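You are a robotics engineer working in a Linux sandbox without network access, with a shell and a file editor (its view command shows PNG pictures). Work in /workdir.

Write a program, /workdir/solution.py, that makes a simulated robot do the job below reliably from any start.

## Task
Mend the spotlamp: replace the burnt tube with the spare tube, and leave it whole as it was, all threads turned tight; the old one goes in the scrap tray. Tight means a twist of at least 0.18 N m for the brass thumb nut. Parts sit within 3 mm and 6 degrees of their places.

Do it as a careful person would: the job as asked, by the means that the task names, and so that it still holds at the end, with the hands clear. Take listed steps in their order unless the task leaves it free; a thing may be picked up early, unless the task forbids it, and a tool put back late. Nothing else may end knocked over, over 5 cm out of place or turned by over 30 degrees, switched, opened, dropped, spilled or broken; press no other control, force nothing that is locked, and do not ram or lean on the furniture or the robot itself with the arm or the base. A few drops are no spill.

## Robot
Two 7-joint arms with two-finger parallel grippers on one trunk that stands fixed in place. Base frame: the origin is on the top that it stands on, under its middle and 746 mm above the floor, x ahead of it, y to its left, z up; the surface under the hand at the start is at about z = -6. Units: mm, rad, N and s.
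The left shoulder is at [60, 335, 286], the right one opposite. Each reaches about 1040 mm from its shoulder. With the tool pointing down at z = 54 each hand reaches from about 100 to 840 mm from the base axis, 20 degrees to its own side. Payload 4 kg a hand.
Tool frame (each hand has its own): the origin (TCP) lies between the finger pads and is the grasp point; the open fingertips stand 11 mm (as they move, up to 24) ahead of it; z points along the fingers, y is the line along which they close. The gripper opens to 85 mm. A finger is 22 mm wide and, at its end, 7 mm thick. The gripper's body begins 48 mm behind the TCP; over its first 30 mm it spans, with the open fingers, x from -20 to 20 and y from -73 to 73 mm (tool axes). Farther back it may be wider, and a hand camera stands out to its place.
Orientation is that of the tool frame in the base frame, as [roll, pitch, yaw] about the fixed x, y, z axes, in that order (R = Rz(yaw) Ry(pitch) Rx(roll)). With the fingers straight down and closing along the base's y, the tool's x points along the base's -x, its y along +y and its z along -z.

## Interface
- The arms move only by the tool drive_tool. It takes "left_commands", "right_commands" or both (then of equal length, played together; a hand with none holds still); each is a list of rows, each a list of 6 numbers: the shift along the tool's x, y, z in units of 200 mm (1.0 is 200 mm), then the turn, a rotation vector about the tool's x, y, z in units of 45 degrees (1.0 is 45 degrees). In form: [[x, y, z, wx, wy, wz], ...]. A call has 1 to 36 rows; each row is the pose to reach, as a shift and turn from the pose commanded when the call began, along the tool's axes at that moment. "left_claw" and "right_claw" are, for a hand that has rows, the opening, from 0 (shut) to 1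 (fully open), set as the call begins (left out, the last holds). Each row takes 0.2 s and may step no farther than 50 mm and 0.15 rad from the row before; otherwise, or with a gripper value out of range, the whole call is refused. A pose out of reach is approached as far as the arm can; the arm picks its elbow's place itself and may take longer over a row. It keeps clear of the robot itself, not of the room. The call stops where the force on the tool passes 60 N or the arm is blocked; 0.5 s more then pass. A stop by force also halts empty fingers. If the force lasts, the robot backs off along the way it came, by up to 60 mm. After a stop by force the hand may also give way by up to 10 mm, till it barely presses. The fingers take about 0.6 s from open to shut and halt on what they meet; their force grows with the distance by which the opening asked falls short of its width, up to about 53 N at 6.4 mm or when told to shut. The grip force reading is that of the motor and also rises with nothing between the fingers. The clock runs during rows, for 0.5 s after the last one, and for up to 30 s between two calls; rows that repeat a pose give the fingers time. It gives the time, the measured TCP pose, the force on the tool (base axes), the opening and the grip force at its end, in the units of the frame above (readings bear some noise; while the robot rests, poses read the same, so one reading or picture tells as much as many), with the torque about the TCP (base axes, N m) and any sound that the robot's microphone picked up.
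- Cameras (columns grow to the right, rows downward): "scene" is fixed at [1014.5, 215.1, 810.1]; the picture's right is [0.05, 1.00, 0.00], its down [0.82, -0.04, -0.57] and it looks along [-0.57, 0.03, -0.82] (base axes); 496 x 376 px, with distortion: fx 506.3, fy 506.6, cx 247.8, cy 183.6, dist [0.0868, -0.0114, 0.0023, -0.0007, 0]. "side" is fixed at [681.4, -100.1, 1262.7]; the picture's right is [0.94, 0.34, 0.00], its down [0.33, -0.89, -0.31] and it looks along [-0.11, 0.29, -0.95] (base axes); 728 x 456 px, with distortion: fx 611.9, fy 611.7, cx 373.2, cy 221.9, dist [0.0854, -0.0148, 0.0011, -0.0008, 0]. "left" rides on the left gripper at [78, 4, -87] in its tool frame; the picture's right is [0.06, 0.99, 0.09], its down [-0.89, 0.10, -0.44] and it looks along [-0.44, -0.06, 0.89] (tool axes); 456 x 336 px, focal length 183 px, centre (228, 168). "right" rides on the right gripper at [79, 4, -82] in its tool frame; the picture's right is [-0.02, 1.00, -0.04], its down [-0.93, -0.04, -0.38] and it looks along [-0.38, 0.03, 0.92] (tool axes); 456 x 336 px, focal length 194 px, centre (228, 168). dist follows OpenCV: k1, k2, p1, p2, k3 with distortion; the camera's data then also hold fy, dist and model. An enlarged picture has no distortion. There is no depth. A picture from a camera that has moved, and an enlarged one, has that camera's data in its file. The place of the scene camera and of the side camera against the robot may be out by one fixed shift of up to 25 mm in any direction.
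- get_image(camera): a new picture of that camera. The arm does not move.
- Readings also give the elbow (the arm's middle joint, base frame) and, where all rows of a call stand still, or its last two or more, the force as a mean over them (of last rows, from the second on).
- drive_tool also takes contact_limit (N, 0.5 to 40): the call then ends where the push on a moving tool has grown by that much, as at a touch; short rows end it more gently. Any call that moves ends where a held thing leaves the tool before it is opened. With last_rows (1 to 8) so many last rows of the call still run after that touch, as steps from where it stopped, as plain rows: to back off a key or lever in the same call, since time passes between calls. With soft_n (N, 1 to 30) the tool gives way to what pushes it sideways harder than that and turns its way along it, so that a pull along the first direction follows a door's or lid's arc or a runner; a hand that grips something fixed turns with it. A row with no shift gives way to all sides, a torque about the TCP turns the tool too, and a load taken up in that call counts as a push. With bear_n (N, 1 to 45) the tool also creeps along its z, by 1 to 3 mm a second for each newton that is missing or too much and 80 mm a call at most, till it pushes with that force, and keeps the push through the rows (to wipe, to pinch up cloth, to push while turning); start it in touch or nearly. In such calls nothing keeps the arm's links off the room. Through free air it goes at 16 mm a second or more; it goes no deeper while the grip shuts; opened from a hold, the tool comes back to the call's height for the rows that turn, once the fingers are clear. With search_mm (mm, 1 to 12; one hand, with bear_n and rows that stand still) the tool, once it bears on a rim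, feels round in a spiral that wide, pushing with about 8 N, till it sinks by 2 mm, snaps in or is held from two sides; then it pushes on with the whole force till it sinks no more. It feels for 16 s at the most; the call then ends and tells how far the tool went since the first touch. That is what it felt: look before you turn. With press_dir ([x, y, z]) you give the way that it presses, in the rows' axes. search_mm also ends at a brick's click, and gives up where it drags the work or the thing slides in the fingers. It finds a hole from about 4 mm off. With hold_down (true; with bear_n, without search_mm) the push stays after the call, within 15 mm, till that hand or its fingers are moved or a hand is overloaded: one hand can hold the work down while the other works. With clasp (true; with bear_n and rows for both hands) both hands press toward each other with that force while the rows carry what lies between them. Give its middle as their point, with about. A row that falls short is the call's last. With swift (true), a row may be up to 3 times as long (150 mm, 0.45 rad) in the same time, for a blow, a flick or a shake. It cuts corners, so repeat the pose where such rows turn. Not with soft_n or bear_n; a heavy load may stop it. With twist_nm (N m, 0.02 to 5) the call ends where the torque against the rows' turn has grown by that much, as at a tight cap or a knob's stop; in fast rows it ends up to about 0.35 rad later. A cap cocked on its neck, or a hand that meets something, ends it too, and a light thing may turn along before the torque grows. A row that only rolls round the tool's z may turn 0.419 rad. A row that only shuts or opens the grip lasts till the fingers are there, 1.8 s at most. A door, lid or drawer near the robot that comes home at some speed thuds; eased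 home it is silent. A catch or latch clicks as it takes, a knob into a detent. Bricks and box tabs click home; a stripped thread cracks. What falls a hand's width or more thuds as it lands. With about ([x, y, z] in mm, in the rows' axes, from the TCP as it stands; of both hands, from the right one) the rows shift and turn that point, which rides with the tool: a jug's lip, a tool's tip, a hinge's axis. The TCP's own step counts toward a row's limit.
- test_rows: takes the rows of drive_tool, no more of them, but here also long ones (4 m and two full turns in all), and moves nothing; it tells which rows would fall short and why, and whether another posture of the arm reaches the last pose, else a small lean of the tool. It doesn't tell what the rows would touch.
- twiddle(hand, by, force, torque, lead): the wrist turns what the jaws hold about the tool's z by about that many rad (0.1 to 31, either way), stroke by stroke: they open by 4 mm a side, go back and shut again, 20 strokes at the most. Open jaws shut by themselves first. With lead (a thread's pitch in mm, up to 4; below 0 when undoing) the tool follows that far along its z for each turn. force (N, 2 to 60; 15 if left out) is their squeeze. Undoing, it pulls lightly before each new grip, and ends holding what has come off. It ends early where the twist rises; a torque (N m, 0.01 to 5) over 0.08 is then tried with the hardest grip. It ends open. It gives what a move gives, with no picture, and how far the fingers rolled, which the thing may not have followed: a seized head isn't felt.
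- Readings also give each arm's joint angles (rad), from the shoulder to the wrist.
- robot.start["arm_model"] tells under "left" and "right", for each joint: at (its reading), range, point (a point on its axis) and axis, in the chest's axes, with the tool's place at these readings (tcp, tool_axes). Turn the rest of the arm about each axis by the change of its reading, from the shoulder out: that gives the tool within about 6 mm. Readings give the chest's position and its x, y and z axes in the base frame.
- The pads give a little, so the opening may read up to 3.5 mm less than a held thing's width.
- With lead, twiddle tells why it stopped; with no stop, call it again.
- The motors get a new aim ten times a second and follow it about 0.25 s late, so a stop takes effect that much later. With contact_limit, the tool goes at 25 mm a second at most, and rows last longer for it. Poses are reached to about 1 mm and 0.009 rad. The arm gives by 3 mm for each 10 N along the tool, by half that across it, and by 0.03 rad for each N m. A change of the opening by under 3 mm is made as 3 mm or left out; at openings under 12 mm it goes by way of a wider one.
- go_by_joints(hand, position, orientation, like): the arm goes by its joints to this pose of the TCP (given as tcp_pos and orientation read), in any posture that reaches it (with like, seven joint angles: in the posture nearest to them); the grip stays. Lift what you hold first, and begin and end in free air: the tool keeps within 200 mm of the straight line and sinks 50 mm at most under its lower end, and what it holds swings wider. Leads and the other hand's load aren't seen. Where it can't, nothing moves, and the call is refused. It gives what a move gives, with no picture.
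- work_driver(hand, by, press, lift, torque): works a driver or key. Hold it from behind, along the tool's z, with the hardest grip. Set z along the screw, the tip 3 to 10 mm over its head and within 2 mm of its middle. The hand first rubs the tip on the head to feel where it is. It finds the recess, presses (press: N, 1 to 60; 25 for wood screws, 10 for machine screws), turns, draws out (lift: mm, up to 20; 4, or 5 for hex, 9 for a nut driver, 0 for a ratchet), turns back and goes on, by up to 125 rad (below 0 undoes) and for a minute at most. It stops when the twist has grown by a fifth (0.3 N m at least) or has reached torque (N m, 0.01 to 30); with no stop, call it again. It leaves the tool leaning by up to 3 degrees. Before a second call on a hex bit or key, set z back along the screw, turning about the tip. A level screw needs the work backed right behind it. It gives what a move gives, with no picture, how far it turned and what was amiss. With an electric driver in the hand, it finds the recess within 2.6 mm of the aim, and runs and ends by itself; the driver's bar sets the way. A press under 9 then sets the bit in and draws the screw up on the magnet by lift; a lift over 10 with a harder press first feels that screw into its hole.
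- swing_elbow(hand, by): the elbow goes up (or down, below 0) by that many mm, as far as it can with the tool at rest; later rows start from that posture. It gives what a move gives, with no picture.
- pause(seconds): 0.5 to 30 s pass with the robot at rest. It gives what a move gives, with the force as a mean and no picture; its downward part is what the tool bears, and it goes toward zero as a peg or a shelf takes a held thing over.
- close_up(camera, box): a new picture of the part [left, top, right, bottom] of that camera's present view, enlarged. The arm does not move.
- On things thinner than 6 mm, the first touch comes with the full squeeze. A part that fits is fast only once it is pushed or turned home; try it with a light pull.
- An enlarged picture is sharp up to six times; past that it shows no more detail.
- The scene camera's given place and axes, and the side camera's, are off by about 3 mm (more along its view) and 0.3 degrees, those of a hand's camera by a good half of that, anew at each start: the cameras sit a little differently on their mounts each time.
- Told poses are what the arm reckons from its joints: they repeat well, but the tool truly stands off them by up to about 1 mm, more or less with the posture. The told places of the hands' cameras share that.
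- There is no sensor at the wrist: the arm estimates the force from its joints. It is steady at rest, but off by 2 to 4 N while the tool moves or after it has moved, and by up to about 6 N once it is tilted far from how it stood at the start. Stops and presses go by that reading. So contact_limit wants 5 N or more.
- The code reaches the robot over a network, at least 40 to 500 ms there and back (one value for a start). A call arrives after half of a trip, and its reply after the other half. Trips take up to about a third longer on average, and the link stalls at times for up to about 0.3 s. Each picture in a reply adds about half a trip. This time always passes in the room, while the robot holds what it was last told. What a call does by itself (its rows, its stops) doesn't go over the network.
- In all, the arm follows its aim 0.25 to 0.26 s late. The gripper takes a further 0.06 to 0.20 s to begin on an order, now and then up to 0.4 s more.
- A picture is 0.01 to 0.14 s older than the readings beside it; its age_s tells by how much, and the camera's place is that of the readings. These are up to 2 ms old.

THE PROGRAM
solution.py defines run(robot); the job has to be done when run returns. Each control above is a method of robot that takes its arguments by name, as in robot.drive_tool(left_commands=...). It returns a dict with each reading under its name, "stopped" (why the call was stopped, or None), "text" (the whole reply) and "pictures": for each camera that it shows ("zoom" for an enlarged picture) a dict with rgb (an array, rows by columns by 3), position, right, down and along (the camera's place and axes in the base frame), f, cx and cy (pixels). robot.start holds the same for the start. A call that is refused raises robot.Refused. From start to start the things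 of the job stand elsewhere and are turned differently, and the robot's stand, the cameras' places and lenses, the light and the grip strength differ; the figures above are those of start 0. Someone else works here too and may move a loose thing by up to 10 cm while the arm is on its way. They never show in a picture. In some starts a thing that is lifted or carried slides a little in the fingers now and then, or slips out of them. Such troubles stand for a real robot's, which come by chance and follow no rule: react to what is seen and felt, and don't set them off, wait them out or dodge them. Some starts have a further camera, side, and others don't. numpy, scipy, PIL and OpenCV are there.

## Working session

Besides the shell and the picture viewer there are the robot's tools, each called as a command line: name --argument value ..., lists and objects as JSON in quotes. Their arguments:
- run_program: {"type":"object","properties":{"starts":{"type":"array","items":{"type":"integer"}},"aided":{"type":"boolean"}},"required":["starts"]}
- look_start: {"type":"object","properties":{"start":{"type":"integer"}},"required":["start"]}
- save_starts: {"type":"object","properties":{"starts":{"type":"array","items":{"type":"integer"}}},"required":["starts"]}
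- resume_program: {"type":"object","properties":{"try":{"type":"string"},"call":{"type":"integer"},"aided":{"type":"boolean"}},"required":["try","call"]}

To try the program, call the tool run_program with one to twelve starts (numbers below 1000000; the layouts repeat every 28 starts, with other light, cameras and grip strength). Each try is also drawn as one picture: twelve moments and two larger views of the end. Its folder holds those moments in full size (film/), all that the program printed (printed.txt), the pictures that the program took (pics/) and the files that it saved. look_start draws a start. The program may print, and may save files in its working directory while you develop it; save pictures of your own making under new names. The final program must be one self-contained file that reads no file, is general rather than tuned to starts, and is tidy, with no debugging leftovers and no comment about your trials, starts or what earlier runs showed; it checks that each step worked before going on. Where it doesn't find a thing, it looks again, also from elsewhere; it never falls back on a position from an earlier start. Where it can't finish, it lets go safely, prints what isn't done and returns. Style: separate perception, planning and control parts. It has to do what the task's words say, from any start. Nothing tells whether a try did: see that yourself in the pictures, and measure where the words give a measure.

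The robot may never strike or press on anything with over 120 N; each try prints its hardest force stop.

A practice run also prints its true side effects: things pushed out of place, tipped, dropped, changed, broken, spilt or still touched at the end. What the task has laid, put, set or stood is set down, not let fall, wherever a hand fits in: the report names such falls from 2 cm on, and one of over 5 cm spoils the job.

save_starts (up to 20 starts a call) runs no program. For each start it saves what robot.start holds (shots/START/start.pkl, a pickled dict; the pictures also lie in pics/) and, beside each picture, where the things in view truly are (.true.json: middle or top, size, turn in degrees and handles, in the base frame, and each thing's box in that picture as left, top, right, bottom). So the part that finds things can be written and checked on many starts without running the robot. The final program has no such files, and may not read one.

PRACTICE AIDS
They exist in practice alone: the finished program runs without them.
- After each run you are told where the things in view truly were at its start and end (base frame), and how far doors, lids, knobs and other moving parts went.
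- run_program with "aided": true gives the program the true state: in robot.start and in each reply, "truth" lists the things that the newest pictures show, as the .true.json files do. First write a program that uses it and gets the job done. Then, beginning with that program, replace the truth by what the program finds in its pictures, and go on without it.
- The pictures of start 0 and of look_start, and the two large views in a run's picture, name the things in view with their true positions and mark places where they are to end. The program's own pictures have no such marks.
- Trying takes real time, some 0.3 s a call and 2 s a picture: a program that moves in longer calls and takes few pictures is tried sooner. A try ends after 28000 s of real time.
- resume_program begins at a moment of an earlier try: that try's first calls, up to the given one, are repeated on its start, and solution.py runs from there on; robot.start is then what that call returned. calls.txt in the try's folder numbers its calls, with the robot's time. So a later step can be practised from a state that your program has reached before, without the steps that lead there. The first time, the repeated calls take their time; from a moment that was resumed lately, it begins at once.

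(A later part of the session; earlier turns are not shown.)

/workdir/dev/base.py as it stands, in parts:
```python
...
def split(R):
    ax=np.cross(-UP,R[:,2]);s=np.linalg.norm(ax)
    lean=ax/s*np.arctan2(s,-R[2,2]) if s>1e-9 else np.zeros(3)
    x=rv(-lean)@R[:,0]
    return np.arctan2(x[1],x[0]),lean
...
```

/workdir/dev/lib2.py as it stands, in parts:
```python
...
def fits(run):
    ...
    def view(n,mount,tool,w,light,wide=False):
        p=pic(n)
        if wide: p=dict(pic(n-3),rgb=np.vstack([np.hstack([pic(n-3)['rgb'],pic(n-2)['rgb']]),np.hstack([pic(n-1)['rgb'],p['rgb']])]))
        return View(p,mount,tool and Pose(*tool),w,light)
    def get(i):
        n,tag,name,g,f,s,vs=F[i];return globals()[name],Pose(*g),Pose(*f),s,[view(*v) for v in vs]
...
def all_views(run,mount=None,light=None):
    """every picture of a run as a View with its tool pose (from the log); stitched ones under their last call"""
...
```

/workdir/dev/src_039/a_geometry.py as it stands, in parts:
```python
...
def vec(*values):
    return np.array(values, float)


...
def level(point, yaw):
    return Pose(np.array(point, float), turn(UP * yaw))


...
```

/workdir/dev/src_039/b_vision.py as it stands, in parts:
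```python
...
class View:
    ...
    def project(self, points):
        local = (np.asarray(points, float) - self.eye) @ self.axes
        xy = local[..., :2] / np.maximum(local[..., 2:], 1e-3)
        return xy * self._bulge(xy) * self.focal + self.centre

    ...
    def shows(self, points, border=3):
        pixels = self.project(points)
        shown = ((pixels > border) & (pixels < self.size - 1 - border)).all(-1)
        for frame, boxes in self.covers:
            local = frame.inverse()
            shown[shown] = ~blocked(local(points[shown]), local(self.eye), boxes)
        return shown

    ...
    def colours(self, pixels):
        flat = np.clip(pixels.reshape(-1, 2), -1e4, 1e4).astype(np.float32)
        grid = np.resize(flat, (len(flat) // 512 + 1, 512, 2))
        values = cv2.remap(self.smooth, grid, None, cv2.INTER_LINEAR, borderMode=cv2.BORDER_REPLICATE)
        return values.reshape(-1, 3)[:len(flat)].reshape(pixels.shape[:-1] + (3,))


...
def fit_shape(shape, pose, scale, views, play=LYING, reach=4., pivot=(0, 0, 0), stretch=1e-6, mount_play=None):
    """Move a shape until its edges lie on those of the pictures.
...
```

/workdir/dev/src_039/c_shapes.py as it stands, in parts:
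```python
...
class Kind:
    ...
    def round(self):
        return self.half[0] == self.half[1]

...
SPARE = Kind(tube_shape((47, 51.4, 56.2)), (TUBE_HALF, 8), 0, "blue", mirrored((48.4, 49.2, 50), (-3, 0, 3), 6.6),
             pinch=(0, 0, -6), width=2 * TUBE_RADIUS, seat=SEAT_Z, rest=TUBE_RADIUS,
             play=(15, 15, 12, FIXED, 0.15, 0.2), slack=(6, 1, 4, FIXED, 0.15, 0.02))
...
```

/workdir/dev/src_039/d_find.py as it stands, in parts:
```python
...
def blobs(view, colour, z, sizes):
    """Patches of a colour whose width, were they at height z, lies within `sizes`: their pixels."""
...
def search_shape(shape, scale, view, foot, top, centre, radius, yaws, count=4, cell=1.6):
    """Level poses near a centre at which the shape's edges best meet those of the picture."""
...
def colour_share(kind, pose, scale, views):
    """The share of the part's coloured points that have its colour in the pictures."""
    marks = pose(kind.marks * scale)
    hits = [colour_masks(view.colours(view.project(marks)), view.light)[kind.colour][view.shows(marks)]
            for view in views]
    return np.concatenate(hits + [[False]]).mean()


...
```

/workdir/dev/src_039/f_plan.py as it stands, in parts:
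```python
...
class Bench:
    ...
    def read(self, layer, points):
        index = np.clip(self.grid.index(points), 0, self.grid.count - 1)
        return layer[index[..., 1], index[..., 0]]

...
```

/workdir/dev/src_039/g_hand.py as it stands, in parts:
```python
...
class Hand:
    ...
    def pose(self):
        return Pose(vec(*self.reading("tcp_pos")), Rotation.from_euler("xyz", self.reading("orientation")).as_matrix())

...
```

run_program --starts '[104,105]' --aided true

```text
start 104: the program ran to its end; ended at 493 s after 331 calls; force stops 0; side effects: none; picture: runs/040_start104/film.png
truly, at the start (base frame, mm): lamp housing middle [515.0, -217.0, 33.0], turned -16.0 degrees; tube middle [506.0, -249.0, 32.0], turned -16.0 degrees; spare tube middle [744.0, -395.0, 3.0], turned -156.0 degrees; tube middle [524.0, -185.0, 32.0], turned -16.0 degrees; tube retainer middle [515.0, -217.0, 47.0], turned -16.0 degrees; filter screen middle [515.0, -217.0, 65.0], turned -16.0 degrees; safety grille middle [515.0, -217.0, 74.0], turned -16.0 degrees; brass thumb nut middle [428.0, -192.0, 72.0], turned -16.0 degrees; brass thumb nut middle [603.0, -242.0, 72.0], turned -16.0 degrees; burnt tube middle [515.0, -217.0, 32.0], turned -16.0 degrees; scrap top [770.0, -218.0, -5.0], turned 124.0 degrees; spotlamp leaflet middle [530.0, 0.0, 132.0], turned 3.0 degrees; ointment mill leaflet middle [481.0, 272.0, 132.0], turned -175.0 degrees
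truly, at the end (base frame, mm): lamp housing middle [515.0, -217.0, 33.0], turned -16.0 degrees; tube middle [506.0, -249.0, 32.0], turned -16.0 degrees; spare tube middle [744.0, -395.0, 3.0], turned -156.0 degrees; tube middle [524.0, -185.0, 32.0], turned -16.0 degrees; tube retainer middle [515.0, -217.0, 47.0], turned -16.0 degrees; filter screen middle [515.0, -217.0, 65.0], turned -16.0 degrees; safety grille middle [515.0, -217.0, 74.0], turned -16.0 degrees; brass thumb nut middle [428.0, -192.0, 72.0], turned -16.0 degrees; brass thumb nut middle [603.0, -242.0, 72.0], turned -16.0 degrees; burnt tube middle [515.0, -217.0, 32.0], turned -16.0 degrees; scrap top [770.0, -218.0, -5.0], turned 124.0 degrees; gear guard middle [213.0, 467.0, 50.0], turned -175.0 degrees; spotlamp leaflet middle [530.0, 0.0, 132.0], turned 3.0 degrees; gear guard middle [154.0, 435.0, 50.0], turned 18.0 degrees; outlet chute middle [293.0, 639.0, 26.0], turned -85.0 degrees; hopper middle [177.0, 631.0, 11.0], turned -175.0 degrees
Setback: the spare tube is not to be found.
Setback: the spare tube is not to be found.
Setback: the spare tube is not to be found.
Setback: the spare tube is not to be found.
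Setback: the spare tube is not to be found.
Not done: find the lamp, the spare tube and the scrap tray; take off the far thumb nut; take off the near thumb nut; take off the safety grille.

start 105: the program ran to its end; ended at 754 s after 146 calls; force stops 0; side effects: none; picture: runs/040_start105/film.png
truly, at the start (base frame, mm): lamp housing middle [399.0, 367.0, 40.0], turned 60.0 degrees; tube middle [428.0, 351.0, 39.0], turned 60.0 degrees; spare tube middle [643.0, 470.0, 19.0], turned -118.0 degrees; tube middle [371.0, 384.0, 39.0], turned 60.0 degrees; tube retainer middle [399.0, 367.0, 54.0], turned 60.0 degrees; filter screen middle [399.0, 367.0, 72.0], turned 60.0 degrees; safety grille middle [399.0, 367.0, 80.0], turned 60.0 degrees; brass thumb nut middle [355.0, 289.0, 78.0], turned 60.0 degrees; brass thumb nut middle [443.0, 446.0, 78.0], turned 60.0 degrees; burnt tube middle [399.0, 367.0, 39.0], turned 60.0 degrees; scrap top [527.0, 601.0, 2.0], turned -98.0 degrees; scrap tray middle [527.0, 601.0, 13.0], turned -98.0 degrees; spotlamp leaflet middle [241.0, 595.0, 121.0], turned 48.0 degrees; tube rest middle [643.0, 470.0, 8.0], turned 62.0 degrees
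truly, at the end (base frame, mm): lamp housing middle [399.0, 367.0, 40.0], turned 60.0 degrees; tube middle [428.0, 351.0, 39.0], turned 60.0 degrees; spare tube middle [643.0, 470.0, 19.0], turned -118.0 degrees; tube middle [371.0, 383.0, 39.0], turned 60.0 degrees; tube retainer middle [399.0, 367.0, 54.0], turned 60.0 degrees; filter screen middle [399.0, 367.0, 72.0], turned 60.0 degrees; safety grille middle [308.0, 147.0, 13.0], turned -15.0 degrees; brass thumb nut middle [509.0, 268.0, 6.0], turned -119.0 degrees; brass thumb nut middle [548.0, 332.0, 6.0], turned -121.0 degrees; burnt tube middle [400.0, 367.0, 39.0], turned 60.0 degrees; scrap top [527.0, 601.0, 2.0], turned -98.0 degrees
The spotlamp is mended.
```

```bash
cd /workdir && sed -n '14,75p' runs/040_start104/log.txt | cut -c1-200; tail -22 runs/040_start105/log.txt | cut -c1-200
```

```text
21 drive r 9  t 33.4 [505.4, -211.3, 349.1] h140.5 [0.  0.4] F [-0.3, 1.2, -0.4] Tz -0.02 w 85.1 g 0.2 j 2.169 j1 0.5 e679  
23 drive r 3  t 35.3 [470.9, -219.9, 348.9] h140.5 [-0.   0.3] F [-1.0, 0.8, -0.4] Tz 0.04 w 85.1 g 0.2 j 2.169 j1 0.5 e691  
26 drive r 3  t 38.4 [470.6, -220.2, 370.2] h140.4 [-0.   0.3] F [-0.8, 0.2, 0.5] Tz -0.13 w 85.1 g 0.1 j 2.169 j1 0.5 e691  
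27 drive r 8  t 40.8 [551.9, -263.0, 144.1] h145.9 [16.7  4.1] F [0.3, 1.6, 0.4] Tz -0.02 w 85.1 g 0.1 j 2.684 j1 0.0 e618  
30 drive r 17  t 45.9 [469.8, -259.7, 145.4] h59.2 [  4.4 -16.7] F [-0.4, 1.0, 0.4] Tz -0.14 w 85.1 g 0.1 j 1.239 j1 0.6 e686  
33 drive r 17  t 50.9 [471.7, -177.4, 145.1] h-30.4 [-16.7  -4.1] F [0.2, 0.2, 0.1] Tz -0.12 w 85.1 g 0.1 j -0.579 j1 1.6 e589  
36 drive r 16  t 55.8 [527.3, -184.3, 156.4] h-117.1 [-0.2 -0.1] F [0.2, 0.3, 0.0] Tz -0.17 w 85.1 g 0.0 j -1.62 j1 1.3 e551  
  * #0 lamp SHUT_LAMP [ 515.06 -216.84   -9.87] yaw -15.8 tilt 0.0 d [0. 0. 0.] sup 0.83 col 1.00 ('TRUE', [515.0, -217.0, 33.0], -16.0, 0, -9.0)
  * 1.044 [-0.45  0.86 -0.25 -0.   -0.   -0.  ]
39 drive r 21 {'right_': 1.0} t 62.9 [698.6, -172.5, 334.1] h14.4 [ 2.1 -7.6] F [-0.2, 1.3, 0.6] Tz -0.13 w 85.1 g 0.0 j 0.194 j1 0.7 e559  
  * rated []
44 drive r 19 {'right_': 1.0} t 69.9 [570.7, -41.0, 334.9] h-108.3 [ 0.2 -0. ] F [0.1, -0.3, 0.5] Tz -0.06 w 85.1 g 0.1 j -2.056 j1 1.4 e566  
  * rated []
49 drive r 22 {'right_': 1.0} t 77.7 [627.2, -246.6, 334.7] h60.7 [-0.2  0.1] F [0.7, 1.0, -0.3] Tz -0.13 w 85.1 g 0.0 j 1.105 j1 0.5 e607  
50 drive r 12 {'right_': 1.0} t 80.9 [652.9, -340.3, 333.8] h137.4 [-0.1  0.1] F [0.6, 0.0, 0.9] Tz -0.09 w 85.1 g 0.0 j 2.51 j1 0.1 e596  
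  * rated []
55 drive r 12 {'right_': 1.0} t 86.7 [292.2, -95.7, 340.2] h72.7 [0.  0.1] F [0.2, 0.7, 0.3] Tz 0.01 w 85.1 g 0.0 j 0.499 j1 1.8 e706  
  * rated []
  * SETBACK the spare tube is not to be found
60 drive r 3 {'right_': 1.0} t 90.6 [292.4, -95.7, 340.1] h72.7 [0.  0.1] F [0.2, 0.7, 0.3] Tz 0.01 w 85.1 g 0.0 j 0.501 j1 1.8 e706  
61 drive r 6  t 92.7 [292.7, -95.3, 369.5] h72.7 [0.  0.1] F [-0.7, 0.0, 0.0] Tz -0.17 w 85.1 g 0.0 j 0.496 j1 1.8 e706  
== step 0 survey [] call 61
62 drive l 3  t 94.1 [289.6, 503.0, 415.4] h-78.6 [-0.1 -0.1] F [-0.1, 0.6, 0.5] Tz -0.24 w 85.1 g 0.0 j 1.958 j1 0.6 e705  
63 drive l 3  t 95.5 [290.2, 501.9, 416.6] h-78.6 [-0.1 -0.1] F [-0.1, 0.8, 0.1] Tz -0.19 w 85.1 g 0.1 j 1.953 j1 0.6 e705  
64 drive r 3  t 96.9 [292.8, -95.3, 370.6] h72.7 [0.  0.1] F [-0.9, 0.2, 0.0] Tz -0.19 w 85.1 g 0.1 j 0.496 j1 1.8 e706  
65 drive r 12  t 100.2 [289.1, -502.4, 415.8] h78.6 [-0.1 -0.1] F [0.3, 0.4, -0.4] Tz -0.07 w 85.1 g 0.1 j 1.555 j1 0.3 e681  
68 drive l 3  t 102.5 [290.2, 502.0, 416.5] h-78.6 [-0.1 -0.1] F [-0.1, 0.9, 0.1] Tz -0.16 w 85.1 g 0.0 j 1.953 j1 0.6 e705  
69 drive l 3  t 103.9 [290.4, 502.6, 415.6] h-78.6 [0.2 0.4] F [-0.5, 0.5, 0.8] Tz -0.14 w 85.1 g 0.0 j 1.951 j1 0.6 e705  
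70 drive r 3  t 105.3 [289.2, -502.3, 415.9] h78.7 [-0.1 -0.1] F [0.4, 0.6, -0.4] Tz -0.07 w 85.1 g 0.0 j 1.555 j1 0.3 e681  
71 go_by r 0 {'positi': [289.2, -502.3, 465.9], 'orient': [3.14, 0.002, 1.374], 'like': [-0.6305322158562968, 0.3, 0.0, 1.3, 0.0, 1.5, 2.004533808510754]} t 111.0 [289.4, -501.8, 466.3] h78.6 [-0.3 -0
72 drive r 11  t 114.0 [518.0, -202.3, 339.7] h141.5 [0.2 0.2] F [0.7, -0.1, 0.2] Tz -0.05 w 85.1 g 0.1 j 2.004 j1 0.2 e665  
  * sight [ 524.24 -209.71   -4.  ] [ 514.11 -216.31   -4.  ] 1.029 0.666
75 drive r 3  t 117.1 [484.1, -212.0, 339.6] h141.4 [0.3 0.1] F [-0.3, 0.2, -0.1] Tz -0.07 w 85.1 g 0.1 j 2.018 j1 0.2 e680  
77 drive r 9  t 120.2 [285.0, -108.0, 349.8] h89.8 [-0. -0.] F [-0.1, 1.1, 0.7] Tz -0.08 w 85.1 g 0.0 j 0.771 j1 1.0 e706  
79 drive r 3  t 122.0 [260.3, -132.8, 349.6] h89.8 [-0. -0.] F [0.7, -0.2, 1.0] Tz -0.1 w 85.1 g 0.2 j 0.857 j1 0.9 e705  
81 drive r 12  t 125.7 [631.5, -187.7, 349.3] h14.6 [-0.1  0.1] F [-0.6, 0.7, -0.6] Tz -0.13 w 85.1 g 0.1 j -0.052 j1 0.4 e596  
83 drive r 3  t 127.5 [597.1, -196.2, 349.1] h14.6 [0.  0.1] F [-0.4, 1.7, 0.1] Tz -0.12 w 85.1 g 0.1 j -0.065 j1 0.4 e628  
85 drive r 9  t 130.6 [293.7, -122.2, 349.5] h-1.7 [-0.2  0. ] F [1.4, 0.8, 1.1] Tz -0.12 w 85.1 g 0.0 j -0.759 j1 1.1 e707  
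87 drive r 3  t 132.4 [268.2, -145.2, 349.1] h-1.7 [-0.2  0. ] F [0.2, 0.7, 0.4] Tz -0.01 w 85.1 g 0.1 j -0.717 j1 1.1 e705  
89 drive r 17  t 137.0 [508.4, -225.3, 349.2] h-111.3 [0.1 0. ] F [-0.2, 0.9, 0.1] Tz -0.2 w 85.1 g 0.1 j -2.162 j1 0.5 e680  
91 drive r 3  t 138.9 [474.2, -233.3, 349.7] h-111.3 [0.1 0. ] F [-0.9, 1.1, -0.2] Tz 0.0 w 85.1 g 0.0 j -2.162 j1 0.5 e691  
94 drive r 3  t 141.9 [474.2, -234.3, 370.6] h-111.3 [0.1 0. ] F [0.0, 1.2, 0.7] Tz -0.09 w 85.1 g 0.0 j -2.159 j1 0.5 e692  
95 drive r 8  t 144.3 [523.3, -156.7, 143.0] h-117.1 [-16.7  -4.3] F [-0.1, -1.1, -0.3] Tz 0.01 w 85.1 g 0.0 j -2.721 j1 0.9 e620  
98 drive r 17  t 149.4 [456.9, -205.2, 144.5] h-30.1 [  4.4 -16.6] F [1.0, 0.8, 0.0] Tz -0.06 w 85.1 g 0.0 j -1.281 j1 0.3 e682  
101 drive r 17  t 154.5 [502.5, -274.2, 144.0] h59.4 [16.6  4.2] F [0.3, 1.3, 0.8] Tz -0.13 w 85.1 g 0.2 j 0.504 j1 -0.6 e556  
104 drive r 16  t 159.4 [546.5, -235.5, 157.0] h146.3 [-0.1 -0.1] F [-0.8, 1.1, 0.8] Tz -0.11 w 85.1 g 0.1 j 1.597 j1 -0.2 e520  
  * #1 lamp SHUT_LAMP [ 514.94 -216.87   -8.64] yaw -16.0 tilt 0.0 d [0. 0. 0.] sup 0.85 col 1.00 ('TRUE', [515.0, -217.0, 33.0], -16.0, 0, -9.0)
  * 1.042 [-0.76  1.17 -1.15 -0.   -0.    0.  ]
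107 drive r 21 {'right_': 1.0} t 166.5 [698.3, -171.7, 334.8] h14.6 [ 2.  -7.4] F [-0.4, 1.5, 0.7] Tz -0.12 w 85.1 g 0.1 j -0.18 j1 0.3 e547  
  * rated []
112 drive r 19 {'right_': 1.0} t 173.5 [570.3, -41.2, 335.6] h-108.0 [ 0.1 -0.1] F [-1.3, -0.4, 1.0] Tz -0.1 w 85.1 g 0.2 j -2.566 j1 0.9 e594  
  * rated []
117 drive r 22 {'right_': 1.0} t 181.3 [626.1, -247.4, 335.4] h60.7 [ 0.2 -0. ] F [0.1, 1.1, -0.8] Tz -0.01 w 85.1 g 0.0 j 0.55 j1 -0.1 e571  
118 drive r 12 {'right_': 1.0} t 184.5 [651.6, -341.1, 334.9] h136.9 [0.1 0.1] F [-0.2, 0.7, -0.1] Tz 0.06 w 85.1 g 0.0 j 2.037 j1 -0.3 e538  
  * rated []
123 drive r 12 {'right_': 1.0} t 190.1 [290.8, -97.2, 338.5] h72.7 [-0.4 -0.1] F [-0.6, 0.5, -0.7] Tz -0.18 w 85.1 g 0.2 j 0.305 j1 0.6 e702  
  * rated []
  * SETBACK the spare tube is not to be found
128 drive r 3 {'right_': 1.0} t 193.9 [291.1, -97.2, 338.4] h72.7 [-0.4 -0.1] F [-0.6, 0.5, -0.7] Tz -0.18 w 85.1 g 0.1 j 0.307 j1 0.6 e702  
129 drive r 5  t 195.7 [291.5, -97.0, 368.7] h72.7 [-0.4 -0.1] F [1.1, 1.5, -0.2] Tz -0.09 w 85.1 g 0.1 j 0.33 j1 0.6 e703  
== step 0 survey [] call 129
130 drive l 1  t 196.7 [290.4, 502.6, 415.7] h-78.6 [0.2 0.4] F [0.1, 0.4, 0.2] Tz -0.16 w 85.1 g 0.2 j 1.951 j1 0.6 e705  
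== step 3 lift_off ['safety grille'] call 126
127 drive l 9 {'left_c': 1.0} t 727.6 [384.9, 346.2, 164.5] h60.2 [ 0.1 -0.3] F [-0.7, -0.7, -0.5] Tz 0.06 w 85.2 g 0.1 j -0.653 j1 0.7 e687  
  * #18 recognise GRILLE [399.31 367.06  65.61] yaw 60.3 tilt 0.2 d [-0.06 -0.23  0.09] sup 0.97 col 0.88 ('TRUE', [399.0, 367.0, 80.0], 60.0, 0, 66.0)
130 drive l 3 {'left_c': 0.25} t 729.1 [399.2, 367.1, 133.1] h60.1 [0.3 0.4] F [0.1, 0.3, 0.0] Tz 0.06 w 21.2 g 0.1 j -0.504 j1 0.6 e670  
  * #19 recognise GRILLE [399.11 367.25  65.7 ] yaw 60.3 tilt 0.2 d [0.07 0.27 0.09] sup 0.97 col 0.89 ('TRUE', [399.0, 367.0, 80.0], 60.0, 0, 66.0)
133 drive l 9 {'contac': 6.5} t 731.9 [399.2, 366.2, 100.7] h60.1 [0.3 0.5] F [-0.2, 0.9, 0.0] Tz 0.01 w 21.2 g 0.0 j -0.429 j1 0.5 e658  
  * short -0.196 [-0.07 -0.72]
134 drive l 2  t 732.9 [399.6, 366.4, 101.0] h60.6 [ 0.1 -0.3] F [-1.9, 0.4, 0.1] Tz -0.06 w 21.2 g 0.1 j -0.428 j1 0.5 e659  
135 drive l 2  t 733.8 [399.0, 367.2, 101.2] h60.1 [ 0.2 -0.2] F [-0.9, -0.1, -0.1] Tz -0.04 w 21.2 g 0.0 j -0.419 j1 0.5 e660  
136 drive l 3 {'left_c': 0.0} t 735.4 [399.0, 367.2, 101.2] h60.1 [ 0.2 -0.2] F [-0.8, -0.2, -0.1] Tz -0.02 w 7.6 g 48.6 j -0.419 j1 0.5 e660  
137 drive l 5 {'contac': 10} t 737.0 [399.1, 367.5, 122.5] h60.1 [ 0.2 -0.4] F [-1.1, -0.9, -2.8] Tz -0.05 w 7.6 g 48.8 j -0.475 j1 0.6 e668  
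138 drive l 18  t 741.2 [308.3, 148.0, 80.3] h-14.7 [-0.   0.2] F [-1.4, 0.2, -3.6] Tz -0.01 w 7.6 g 49.0 j -0.072 j1 0.2 e669  
  * #20 recognise GRILLE [307.87 147.94  40.09] yaw -14.8 tilt 0.7 d [-0.09  0.17 -4.62] sup 0.93 col 0.90 ('TRUE', [308.0, 148.0, 55.0], -15.0, 1, 39.0)
  * held [-0.09 -0.18  4.62] [-0.04 -0.41  0.23]
141 drive l 3  t 742.7 [306.9, 146.9, 73.3] h-14.7 [-0.3 -0. ] F [0.7, 1.0, -3.1] Tz -0.12 w 7.6 g 48.9 j -0.056 j1 0.2 e667  
142 drive l 21 {'contac': 6.5} t 746.5 [307.5, 147.2, 38.1] h-14.7 [-0.3 -0.3] F [0.4, -1.1, -1.7] Tz 0.0 w 7.6 g 48.7 j -0.002 j1 0.1 e647 STOP stopped in row 16 (left hand): touch 
  * short 0.230 [ 0.17 -0.46]
143 drive l 3 {'left_c': 0.22} t 748.3 [307.6, 147.0, 38.1] h-14.7 [-0.4 -0.2] F [0.2, -0.4, -1.1] Tz -0.07 w 18.8 g 0.2 j 0.0 j1 0.1 e647  
144 drive l 6  t 750.1 [307.2, 147.1, 68.6] h-14.7 [-0.4 -0.3] F [-0.1, 0.8, -1.8] Tz -0.1 w 18.8 g 0.0 j -0.052 j1 0.2 e665  
145 drive l 3 {'left_c': 0.29} t 751.5 [307.2, 147.2, 68.5] h-14.7 [-0.4 -0.2] F [0.0, 0.8, -1.7] Tz -0.1 w 24.8 g 0.0 j -0.052 j1 0.2 e665  
146 drive l 9  t 753.9 [305.7, 147.3, 370.0] h-14.7 [-0.4 -0.3] F [-1.4, -0.3, -0.3] Tz 0.0 w 24.8 g 0.1 j -0.391 j1 0.4 e706  
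real 1065 s cpu 10
```

```bash
cd /workdir && python3 - <<'E'
import cv2,numpy as np
def wide(run,n): 
    t=[cv2.imread(f'runs/{run}/pics/{n+i:03d}_zoom.png') for i in range(4)]
    return np.vstack([np.hstack(t[:2]),np.hstack(t[2:])])
r='039_start104'
im=np.vstack([np.hstack([wide(r,51),wide(r,57)]),np.hstack([wide(r,64),wide(r,70)])])
cv2.imwrite('view/b104.png',cv2.resize(im,None,fx=.8,fy=.8,interpolation=cv2.INTER_AREA))
E
```

```text
(no output)
```

View /workdir/view/b104.png

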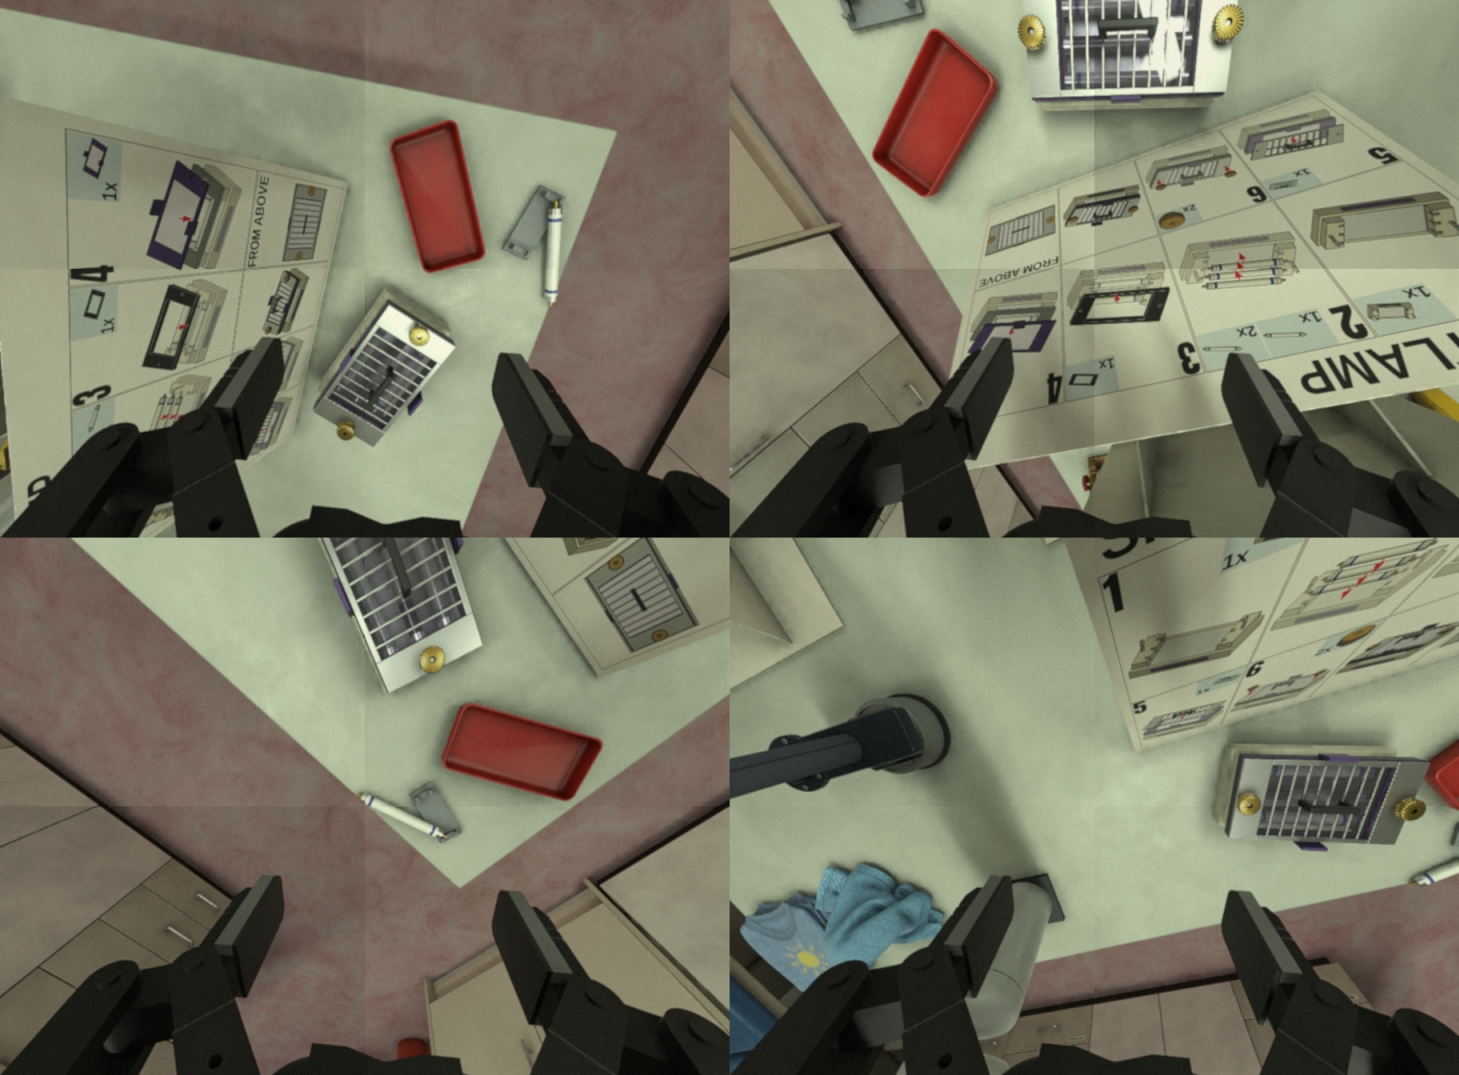

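```bash
cd /workdir && cat > dev/t104.py <<'E'
exec(open('/workdir/dev/lib2.py').read())
V=all_views('040_start104')
truth=level((744,-395,3),np.radians(-156))
for n in (43,54):
    v=V[n];print(n,v.kind,v.light)
    f=fit_shape(SPARE.shape,truth,1.043,[v],SPARE.play,7.)
    print(f.pose.p,np.degrees(f.pose.tilt),f.support,colour_share(SPARE,f.pose,1.043,[v]))
    c=v.colours(v.project(f.pose(SPARE.marks*1.043)));h=cv2.cvtColor(c.reshape(-1,1,3),cv2.COLOR_RGB2HSV).reshape(-1,3);print(np.c_[c,h].round(2)[::2])
    print('white',v.colours(v.project(f.pose([(0,0,7),(20,0,7)]))))
    print([ (g.p.round(),round(np.degrees(g.yaw))) for g in search_shape(SPARE.shape,1.043,v,-2,0,vec(700,-300,0),380,np.linspace(0,np.pi,72,endpoint=False),count=8,cell=2.)])
    print(len(blobs(v,'blue',3,(2,18))))
E
python3 dev/t104.py
```

```text
43 wide 154.4146
[ 745.75 -402.9   -10.63] 1.9970717493156327 0.8695652173913043 0.0
[[102.57 113.59 134.03 218.99   0.23 134.03]
 [101.76 112.94 134.2  219.33   0.24 134.2 ]
 [116.28 127.49 151.81 221.08   0.23 151.81]
 [117.49 129.15 144.03 213.64   0.18 144.03]
 [107.02 116.74 136.35 220.12   0.22 136.35]
 [152.39 162.82 172.65 209.1    0.12 172.65]
 [109.47 121.18 139.85 216.88   0.22 139.85]
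 [108.02 113.86 128.5  222.89   0.16 128.5 ]
 [132.56 143.87 159.   214.34   0.17 159.  ]]
white [[229.98 234.19 210.62]
 [234.96 240.27 213.75]]
[(array([ 528., -244.,   -2.]), 75), (array([ 544., -248.,   -2.]), 75), (array([ 510., -240.,   -2.]), 75), (array([ 424., -214.,   -2.]), 75), (array([ 408., -208.,   -2.]), 75), (array([ 474., -230.,   -2.]), 75), (array([ 746., -398.,   -2.]), 22), (array([ 458., -224.,   -2.]), 75)]
1
54 wide 136.79626
[ 743.29 -392.1     2.  ] 3.4328429452699636 0.7361111111111112 0.0
[[109.67 120.87 139.43 217.41   0.21 139.43]
 [106.79 116.95 129.56 213.24   0.18 129.56]
 [ 99.37 111.41 133.55 218.87   0.26 133.55]
 [110.64 121.27 139.94 218.23   0.21 139.94]
 [105.57 115.73 130.93 215.96   0.19 130.93]
 [100.74 110.29 132.21 221.78   0.24 132.21]
 [ 96.81 106.84 130.55 222.18   0.26 130.55]
 [ 96.39 103.91 116.48 217.55   0.17 116.48]
 [109.85 118.78 137.11 220.33   0.2  137.11]]
white [[220.35 229.92 197.17]
 [220.42 230.54 197.52]]
[(array([ 570., -224.,   -2.]), 75), (array([ 554., -216.,   -2.]), 75), (array([ 536., -212.,   -2.]), 75), (array([ 744., -394.,   -2.]), 22), (array([ 518., -208.,   -2.]), 75), (array([ 500., -206.,   -2.]), 75), (array([ 694., -278.,   -2.]), 128), (array([1044., -176.,   -2.]), 92)]
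4
```

```bash
cd /workdir && python3 - <<'E'
import glob,re
import numpy as np
for f in sorted(glob.glob('runs/0[23]*/log.txt')+glob.glob('runs/040*/log.txt')):
    L=open(f).read().split('\n');step='';out=[];drop=False
    for i,l in enumerate(L):
        if l.startswith('== step'): step=l.split()[2]
        m=re.match(r'  \* held \[(.*?)\] \[(.*?)\]',l)
        if m:
            d=np.array(m[1].split(),float);r=np.array(m[2].split(),float)
            if abs(d).max()>2 or abs(r).max()>2.5: out.append(f's{step}:{d.round(1).tolist()}/{r.round().astype(int).tolist()}')
        if 'left the tool' in l and 'SETBACK' not in l:
            out.append(f's{step}:OUT '+re.search(r'drive . (\d+)',l)[1]+' '+re.search(r'row \d+',l)[0]+' g'+re.search(r' g (\S+)',L[i-1] if ' g ' in L[i-1] else ' g ?')[1]) if 'drive' in l else out.append(f's{step}:OUTtw')
    if out: print(f.split('/')[1],*out)
E
```

```text
022_start1 s6:[-2.0, 0.5, -2.8]/[0, -7, -1]
022_start10 s6:[-0.1, -0.2, -3.9]/[0, -6, 1] s6:[1.3, 0.3, 2.4]/[0, 7, -1] s6:[0.0, -0.9, -2.9]/[0, 4, 0]
022_start20 s8:[-2.2, -0.9, -0.6]/[0, 0, 1] s9:[-2.2, -0.4, -0.1]/[0, 0, 1]
022_start6 s2:[2.1, 1.1, 0.0]/[0, 0, 0] s5:[-2.4, 0.3, 0.1]/[1, 0, -1] s9:[-2.1, 0.6, -0.0]/[0, 0, -1]
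023_start1 s5:OUT 8 row 5 g95.6
023_start19 s1:[-3.5, 0.0, -0.4]/[0, 0, 0]
023_start22 s6:[-2.6, 0.6, 0.1]/[0, 0, -1]
023_start26 s1:[-2.1, -0.5, -0.2]/[0, 0, 0] s3:[0.1, -0.1, 2.3]/[0, 0, 0] s5:OUT 9 row 9 g80.9 s5:[-0.8, 0.1, 4.2]/[-1, 0, 1]
023_start27 s2:[-3.5, 0.7, -0.8]/[0, 0, 0] s3:OUT 5 row 5 g80.6 s3:[-0.1, 0.4, 6.8]/[0, -1, 0] s5:[-1.0, 0.5, 3.4]/[0, 0, 0] s11:[-2.7, 0.8, -0.1]/[0, 0, 0]
023_start8 s1:[-2.1, 0.2, -0.2]/[0, 0, 0] s4:[-0.1, 0.1, 6.4]/[0, 0, 0]
033_start60 s2:[-2.1, -0.0, -0.2]/[0, 0, 0]
033_start61 s2:[2.4, 0.1, 0.6]/[0, 0, 0]
033_start63 s2:[-2.6, 0.5, -0.4]/[0, 0, 0] s3:[-0.1, 0.5, 6.3]/[0, 0, 0]
033_start64 s9:[0.6, -0.7, 6.4]/[-1, 0, -1]
033_start68 s2:[-2.2, -0.3, -0.2]/[0, 0, 0]
033_start71 s9:[-0.0, 0.7, 6.0]/[0, -4, -1] s11:[-2.1, 0.1, -0.2]/[0, 0, 0] s12:[-2.1, 0.2, -0.2]/[0, 0, 0]
033_start73 s1:[-3.7, 0.2, -0.9]/[0, 0, 0] s2:[-2.1, 0.2, -0.2]/[0, 0, 0] s10:[-0.9, -0.0, 5.5]/[1, 0, 0] s11:[-2.4, 0.3, -0.2]/[0, 0, 0]
036_start61 s5:[-0.8, -0.3, 3.4]/[-1, 0, 0] s8:[-0.1, -0.1, 4.5]/[0, 0, 0] s9:[-0.2, -0.4, 3.6]/[1, -1, 0]
036_start70 s2:[-2.2, -0.1, -0.2]/[0, 0, 0] s5:[0.1, 0.2, 6.7]/[-2, 0, 0]
036_start71 s1:[-2.6, -0.2, -0.2]/[0, 0, 0] s6:[-1.5, 0.2, 0.7]/[0, -3, 0] s7:[-1.0, 0.2, 2.3]/[0, -1, 0]
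036_start73 s2:[-2.3, 0.0, -0.2]/[0, 0, 0] s4:[0.2, -0.2, 2.5]/[0, 0, 0] s5:[0.1, -0.3, 7.1]/[1, -1, 0] s9:[0.1, -0.6, 2.4]/[0, 0, 0] s10:OUT 17 row 5 g60.7
036_start79 s7:[1.7, 2.5, -0.6]/[0, 0, 0]
037_start69 s9:[-2.2, -0.8, 0.4]/[0, 0, 1]
037_start70 s1:[-2.3, 0.2, -0.6]/[0, 0, 0] s5:[-0.4, 0.4, 8.9]/[-4, -1, 0] s12:[-3.7, 0.2, -0.2]/[0, 0, 0]
037_start82 s2:[2.5, -0.2, 0.1]/[0, 0, 0] s4:[0.1, -0.1, 5.3]/[-1, 0, 0] s9:[-0.6, -0.9, 3.0]/[0, 0, 0]
037_start83 s4:[-0.8, 0.1, 4.3]/[0, 0, 1] s10:[-0.0, -0.5, 3.2]/[0, 0, 1]
038_start57 s2:[2.2, -0.5, 0.1]/[0, 0, 0] s5:[0.2, -0.3, 6.7]/[-1, 0, 0]
038_start61 s1:[2.8, 0.0, 0.1]/[0, 0, 0] s2:[2.8, -0.6, 0.6]/[0, 0, 0]
038_start75 s5:[0.2, 0.3, 4.4]/[0, 0, 0]
038_start80 s11:OUT 5 row 5 g37.0
038_start82 s4:[0.2, -0.8, 5.2]/[0, 0, 0]
038_start83 s6:[-2.4, -0.5, 0.6]/[0, 0, 1] s7:[-0.1, -1.0, 2.1]/[0, 1, 1]
040_start105 s3:[-0.1, -0.2, 4.6]/[0, 0, 0]
```

```bash
cd /workdir && cat > dev/cast.py <<'E'
exec(open('/workdir/dev/lib2.py').read())
seen=set()
for f in sorted(glob.glob('/workdir/runs/0[34]*/fits.pkl'))[::-1]:
    run=f.split('/')[-2];s=run.split('start')[1]
    if s in seen: continue
    try: F,P,get,view=fits(run)
    except Exception: continue
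    i=[k for k,x in enumerate(F) if x[1]=='lamp']
    if not i: continue
    seen.add(s)
    _,_,lamp,scale,vs=get(i[0])
    plain=[n for n in sorted(P) if n<30 and abs(P[n]['cx']-228)<.01 and P[n]['f']<230]
    ring=lamp(np.array([(135*np.cos(a),100*np.sin(a),0) for a in np.arange(0,6.28,.1)]))
    V=[view(n,None,None,85.,None) for n in plain]
    c=np.median(np.concatenate([v.colours(v.project(ring))[v.shows(ring)] for v in V]),0)
    def bright(v):
        px=v.smooth.reshape(-1,3);return np.median(px[px.min(1)>np.percentile(px.min(1),60)],0)
    b=np.median([bright(v) for v in V],0)
    o=f'{run} ring {c.round()} {(c/c[1])[::2].round(2)} bright {(b/b[1])[::2].round(2)} {b.max():.0f} light {vs[-1].light:.0f}'
    j=[k for k,x in enumerate(F) if x[2]=='SPARE']
    if j:
        _,_,p,scale,vs=get(j[0]);w=p([(x,0,7) for x in (-35,-30,30,35)])
        w=np.median(np.concatenate([v.colours(v.project(w))[v.shows(w)] for v in vs]),0);o+=f' tube {(w/w[1])[::2].round(2)} {w[1]:.0f}'
    print(o)
E
python3 dev/cast.py
```

```text
040_start105 ring [157. 157. 160.] [1.   1.02] bright [1.   1.01] 170 light 159 tube [0.99 0.95] 174
040_start104 ring [157. 156. 150.] [1.01 0.97] bright [1.02 0.96] 177 light 158
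038_start83 ring [145. 146. 145.] [0.99 0.99] bright [0.99 0.98] 162 light 155 tube [0.98 0.96] 226
038_start82 ring [165. 163. 155.] [1.01 0.95] bright [1.01 0.95] 181 light 177 tube [0.98 0.93] 203
038_start80 ring [136. 141. 133.] [0.97 0.95] bright [0.97 0.94] 154 light 153 tube [1.   0.94] 205
038_start79 ring [126. 135. 139.] [0.93 1.03] bright [0.93 1.03] 148 light 140 tube [0.89 0.95] 170
038_start76 ring [161. 161. 152.] [1.   0.94] bright [1.   0.94] 178 light 162 tube [0.99 0.95] 164
038_start75 ring [144. 161. 163.] [0.9  1.01] bright [0.89 1.01] 178 light 171 tube [0.9  1.05] 192
038_start61 ring [216. 229. 215.] [0.94 0.94] bright [0.95 0.93] 243 light 228 tube [0.95 1.03] 218
038_start57 ring [164. 160. 156.] [1.03 0.98] bright [1.06 0.97] 193 light 190 tube [1.05 1.  ] 190
037_start77 ring [166. 177. 165.] [0.94 0.93] bright [0.96 0.93] 185 light 181 tube [1.01 0.97] 197
037_start74 ring [161. 148. 137.] [1.08 0.93] bright [1.1  0.92] 176 light 171 tube [1.05 0.99] 171
037_start70 ring [156. 177. 163.] [0.88 0.92] bright [0.88 0.92] 191 light 188 tube [0.88 0.99] 221
037_start69 ring [116. 126. 119.] [0.92 0.94] bright [0.92 0.94] 150 light 146 tube [0.96 1.05] 196
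037_start3 ring [155. 162. 166.] [0.96 1.03] bright [0.96 1.02] 173 light 169 tube [0.95 1.07] 172
037_start22 ring [137. 151. 147.] [0.91 0.97] bright [0.92 0.97] 163 light 161 tube [0.97 0.96] 205
036_start81 ring [131. 123. 116.] [1.07 0.94] bright [1.06 0.94] 147 light 141 tube [0.99 1.01] 143
036_start73 ring [131. 135. 134.] [0.97 0.99] bright [0.98 0.98] 149 light 147 tube [0.99 0.94] 208
036_start71 ring [145. 138. 140.] [1.05 1.02] bright [1.09 1.02] 161 light 163 tube [0.97 0.98] 194
036_start60 ring [160. 176. 169.] [0.91 0.96] bright [0.9  0.96] 184 light 174 tube [0.94 0.93] 190
033_start72 ring [154. 155. 153.] [0.99 0.99] bright [1.01 0.98] 170 light 174 tube [0.97 0.96] 208
033_start68 ring [135. 139. 136.] [0.97 0.98] bright [0.97 0.98] 160 light 148 tube [0.89 0.92] 202
033_start67 ring [156. 153. 147.] [1.02 0.96] bright [1.04 0.95] 163 light 163 tube [1.02 0.99] 171
033_start64 ring [180. 180. 166.] [1.   0.92] bright [1.01 0.92] 185 light 181 tube [1.06 0.96] 179
033_start63 ring [179. 185. 172.] [0.97 0.93] bright [0.97 0.93] 201 light 186 tube [1.06 1.03] 172
033_start58 ring [143. 159. 141.] [0.9  0.88] bright [0.9  0.88] 169 light 156 tube [0.96 0.89] 183
```

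```bash
cd /workdir && for r in 036_start73 023_start1 023_start26 023_start27; do grep -B2 -A6 "STOP.*left the tool" runs/$r/log.txt | grep -v SETBACK | cut -c1-175 | sed -n '1,3p;7,8p'; echo; done; python3 - <<'E'
import cv2,numpy as np
r='/workdir/runs/039_start105/pics/'
t=[cv2.imread(r+f'{n:03d}_zoom.png') for n in (170,171,172,173,182,183,184,185)]
w=lambda t:np.vstack([np.hstack(t[:2]),np.hstack(t[2:])])
cv2.imwrite('/workdir/view/b105.png',cv2.resize(np.hstack([w(t[:4]),w(t[4:])]),None,fx=.75,fy=.75,interpolation=cv2.INTER_AREA))
E
```

```text
282 drive r 3 {'right_': 0.0} t 879.6 [289.6, -158.1, 28.5] h54.5 [ 0.3 -0.1] F [0.0, 1.2, 1.1] Tz -0.09 w 7.6 g 60.6 j -0.225 j1 1.1 e642  
283 drive r 5 {'contac': 10} t 881.4 [290.4, -158.0, 50.2] h54.5 [ 0.3 -0.3] F [1.1, 1.3, -2.6] Tz 0.12 w 7.6 g 60.7 j -0.178 j1 1.0 e655  
284 drive r 17  t 883.1 [290.8, -157.5, 143.4] h54.6 [ 0.1 -0. ] F [-1.1, 1.9, -1.7] Tz -0.02 w 0.0 g 44.4 j 0.07 j1 0.8 e693 STOP stopped in row 5 (right hand): the held thin
  * #51 recognise GRILLE [ 291.58 -156.18   -7.72] yaw 54.5 tilt 0.1 d [0.96 1.01 0.16] sup 0.94 col 0.88 ('TRUE', [292.0, -156.0, 7.0], 55.0, 0, -8.0)
== step 10 put_back ['safety grille'] call 289

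  * short -0.220 [0.37 0.07] False
148 drive l 3 {'left_c': 0.0} t 576.7 [506.7, 347.6, 69.2] h43.9 [-0. -0.] F [-0.7, 0.8, 4.8] Tz 0.2 w 8.4 g 95.6 j -0.382 j1 0.3  
149 drive l 8 {'contac': 10} t 578.1 [507.0, 348.1, 90.7] h43.9 [-0. -0.] F [0.0, -0.6, -0.2] Tz -0.12 w 0.0 g 73.6 j -0.401 j1 0.3 STOP stopped in row 5 (left hand): the held
  * #23 recognise RETAINER [473.62 382.14  42.75] yaw 43.9 tilt 0.2 d [-0.41 -0.28  0.08] sup 0.99 col 0.97 ('TRUE', [473.0, 382.0, 48.0], 44.0, 0, 43.0)
155 drive l 6 {'left_c': 0.26} t 585.8 [506.6, 347.4, 99.9] h43.9 [0.1 0.1] F [0.2, -0.1, 1.5] Tz 0.04 w 22.7 g 0.1 j -0.421 j1 0.3  

152 drive l 2  t 657.8 [558.9, 285.6, 72.1] h59.3 [ 0.1 -0.1] F [0.8, -0.8, 0.5] Tz -0.15 w 22.4 g 0.1 j -1.002 j1 0.1  
153 drive l 3 {'left_c': 0.0} t 659.5 [558.9, 285.7, 72.2] h58.8 [ 0.2 -0. ] F [0.7, -0.6, 2.9] Tz -0.06 w 8.8 g 80.9 j -0.995 j1 0.1  
154 drive l 9 {'contac': 10} t 661.9 [559.0, 286.4, 113.0] h58.8 [ 0.2 -0.1] F [0.1, -1.5, 0.3] Tz -0.15 w 0.0 g 64.4 j -1.004 j1 0.1 STOP stopped in row 9 (left hand): the he
  * #22 recognise RETAINER [602.05 259.94  46.94] yaw 59.2 tilt 0.1 d [-1.02 -0.01 -0.16] sup 1.00 col 0.97 ('TRUE', [602.0, 260.0, 53.0], 59.0, 0, 47.0)
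160 drive l 6 {'left_c': 0.27} t 669.2 [558.6, 286.2, 104.2] h58.9 [-0.2 -0.1] F [0.7, -0.2, -0.1] Tz -0.07 w 22.8 g 0.2 j -0.993 j1 0.1  

  * short 0.036 [ 0.16 -0.32] False
110 drive l 3 {'left_c': 0.0} t 477.3 [503.7, 176.6, 93.7] h2.0 [ 0.  -0.6] F [0.2, 0.0, -0.3] Tz 0.02 w 7.2 g 80.6 j -0.138 j1 0.2  
111 drive l 5 {'contac': 10} t 479.1 [503.9, 176.5, 114.6] h1.9 [ 0.  -0.6] F [0.9, 0.1, -0.6] Tz -0.02 w 0.0 g 64.3 j -0.154 j1 0.2 STOP stopped in row 5 (left hand): the hel
  * #15 recognise GRILLE [503.71 176.24  58.73] yaw 2.1 tilt 0.3 d [-0.33 -0.42  0.36] sup 0.97 col 0.92 ('TRUE', [504.0, 177.0, 74.0], 2.0, 0, 60.0)
117 drive l 4 {'left_c': 0.25} t 486.3 [503.3, 176.8, 126.0] h2.4 [-0.3 -0.1] F [-1.4, 0.1, -0.5] Tz -0.14 w 20.4 g 0.0 j -0.164 j1 0.2  
```

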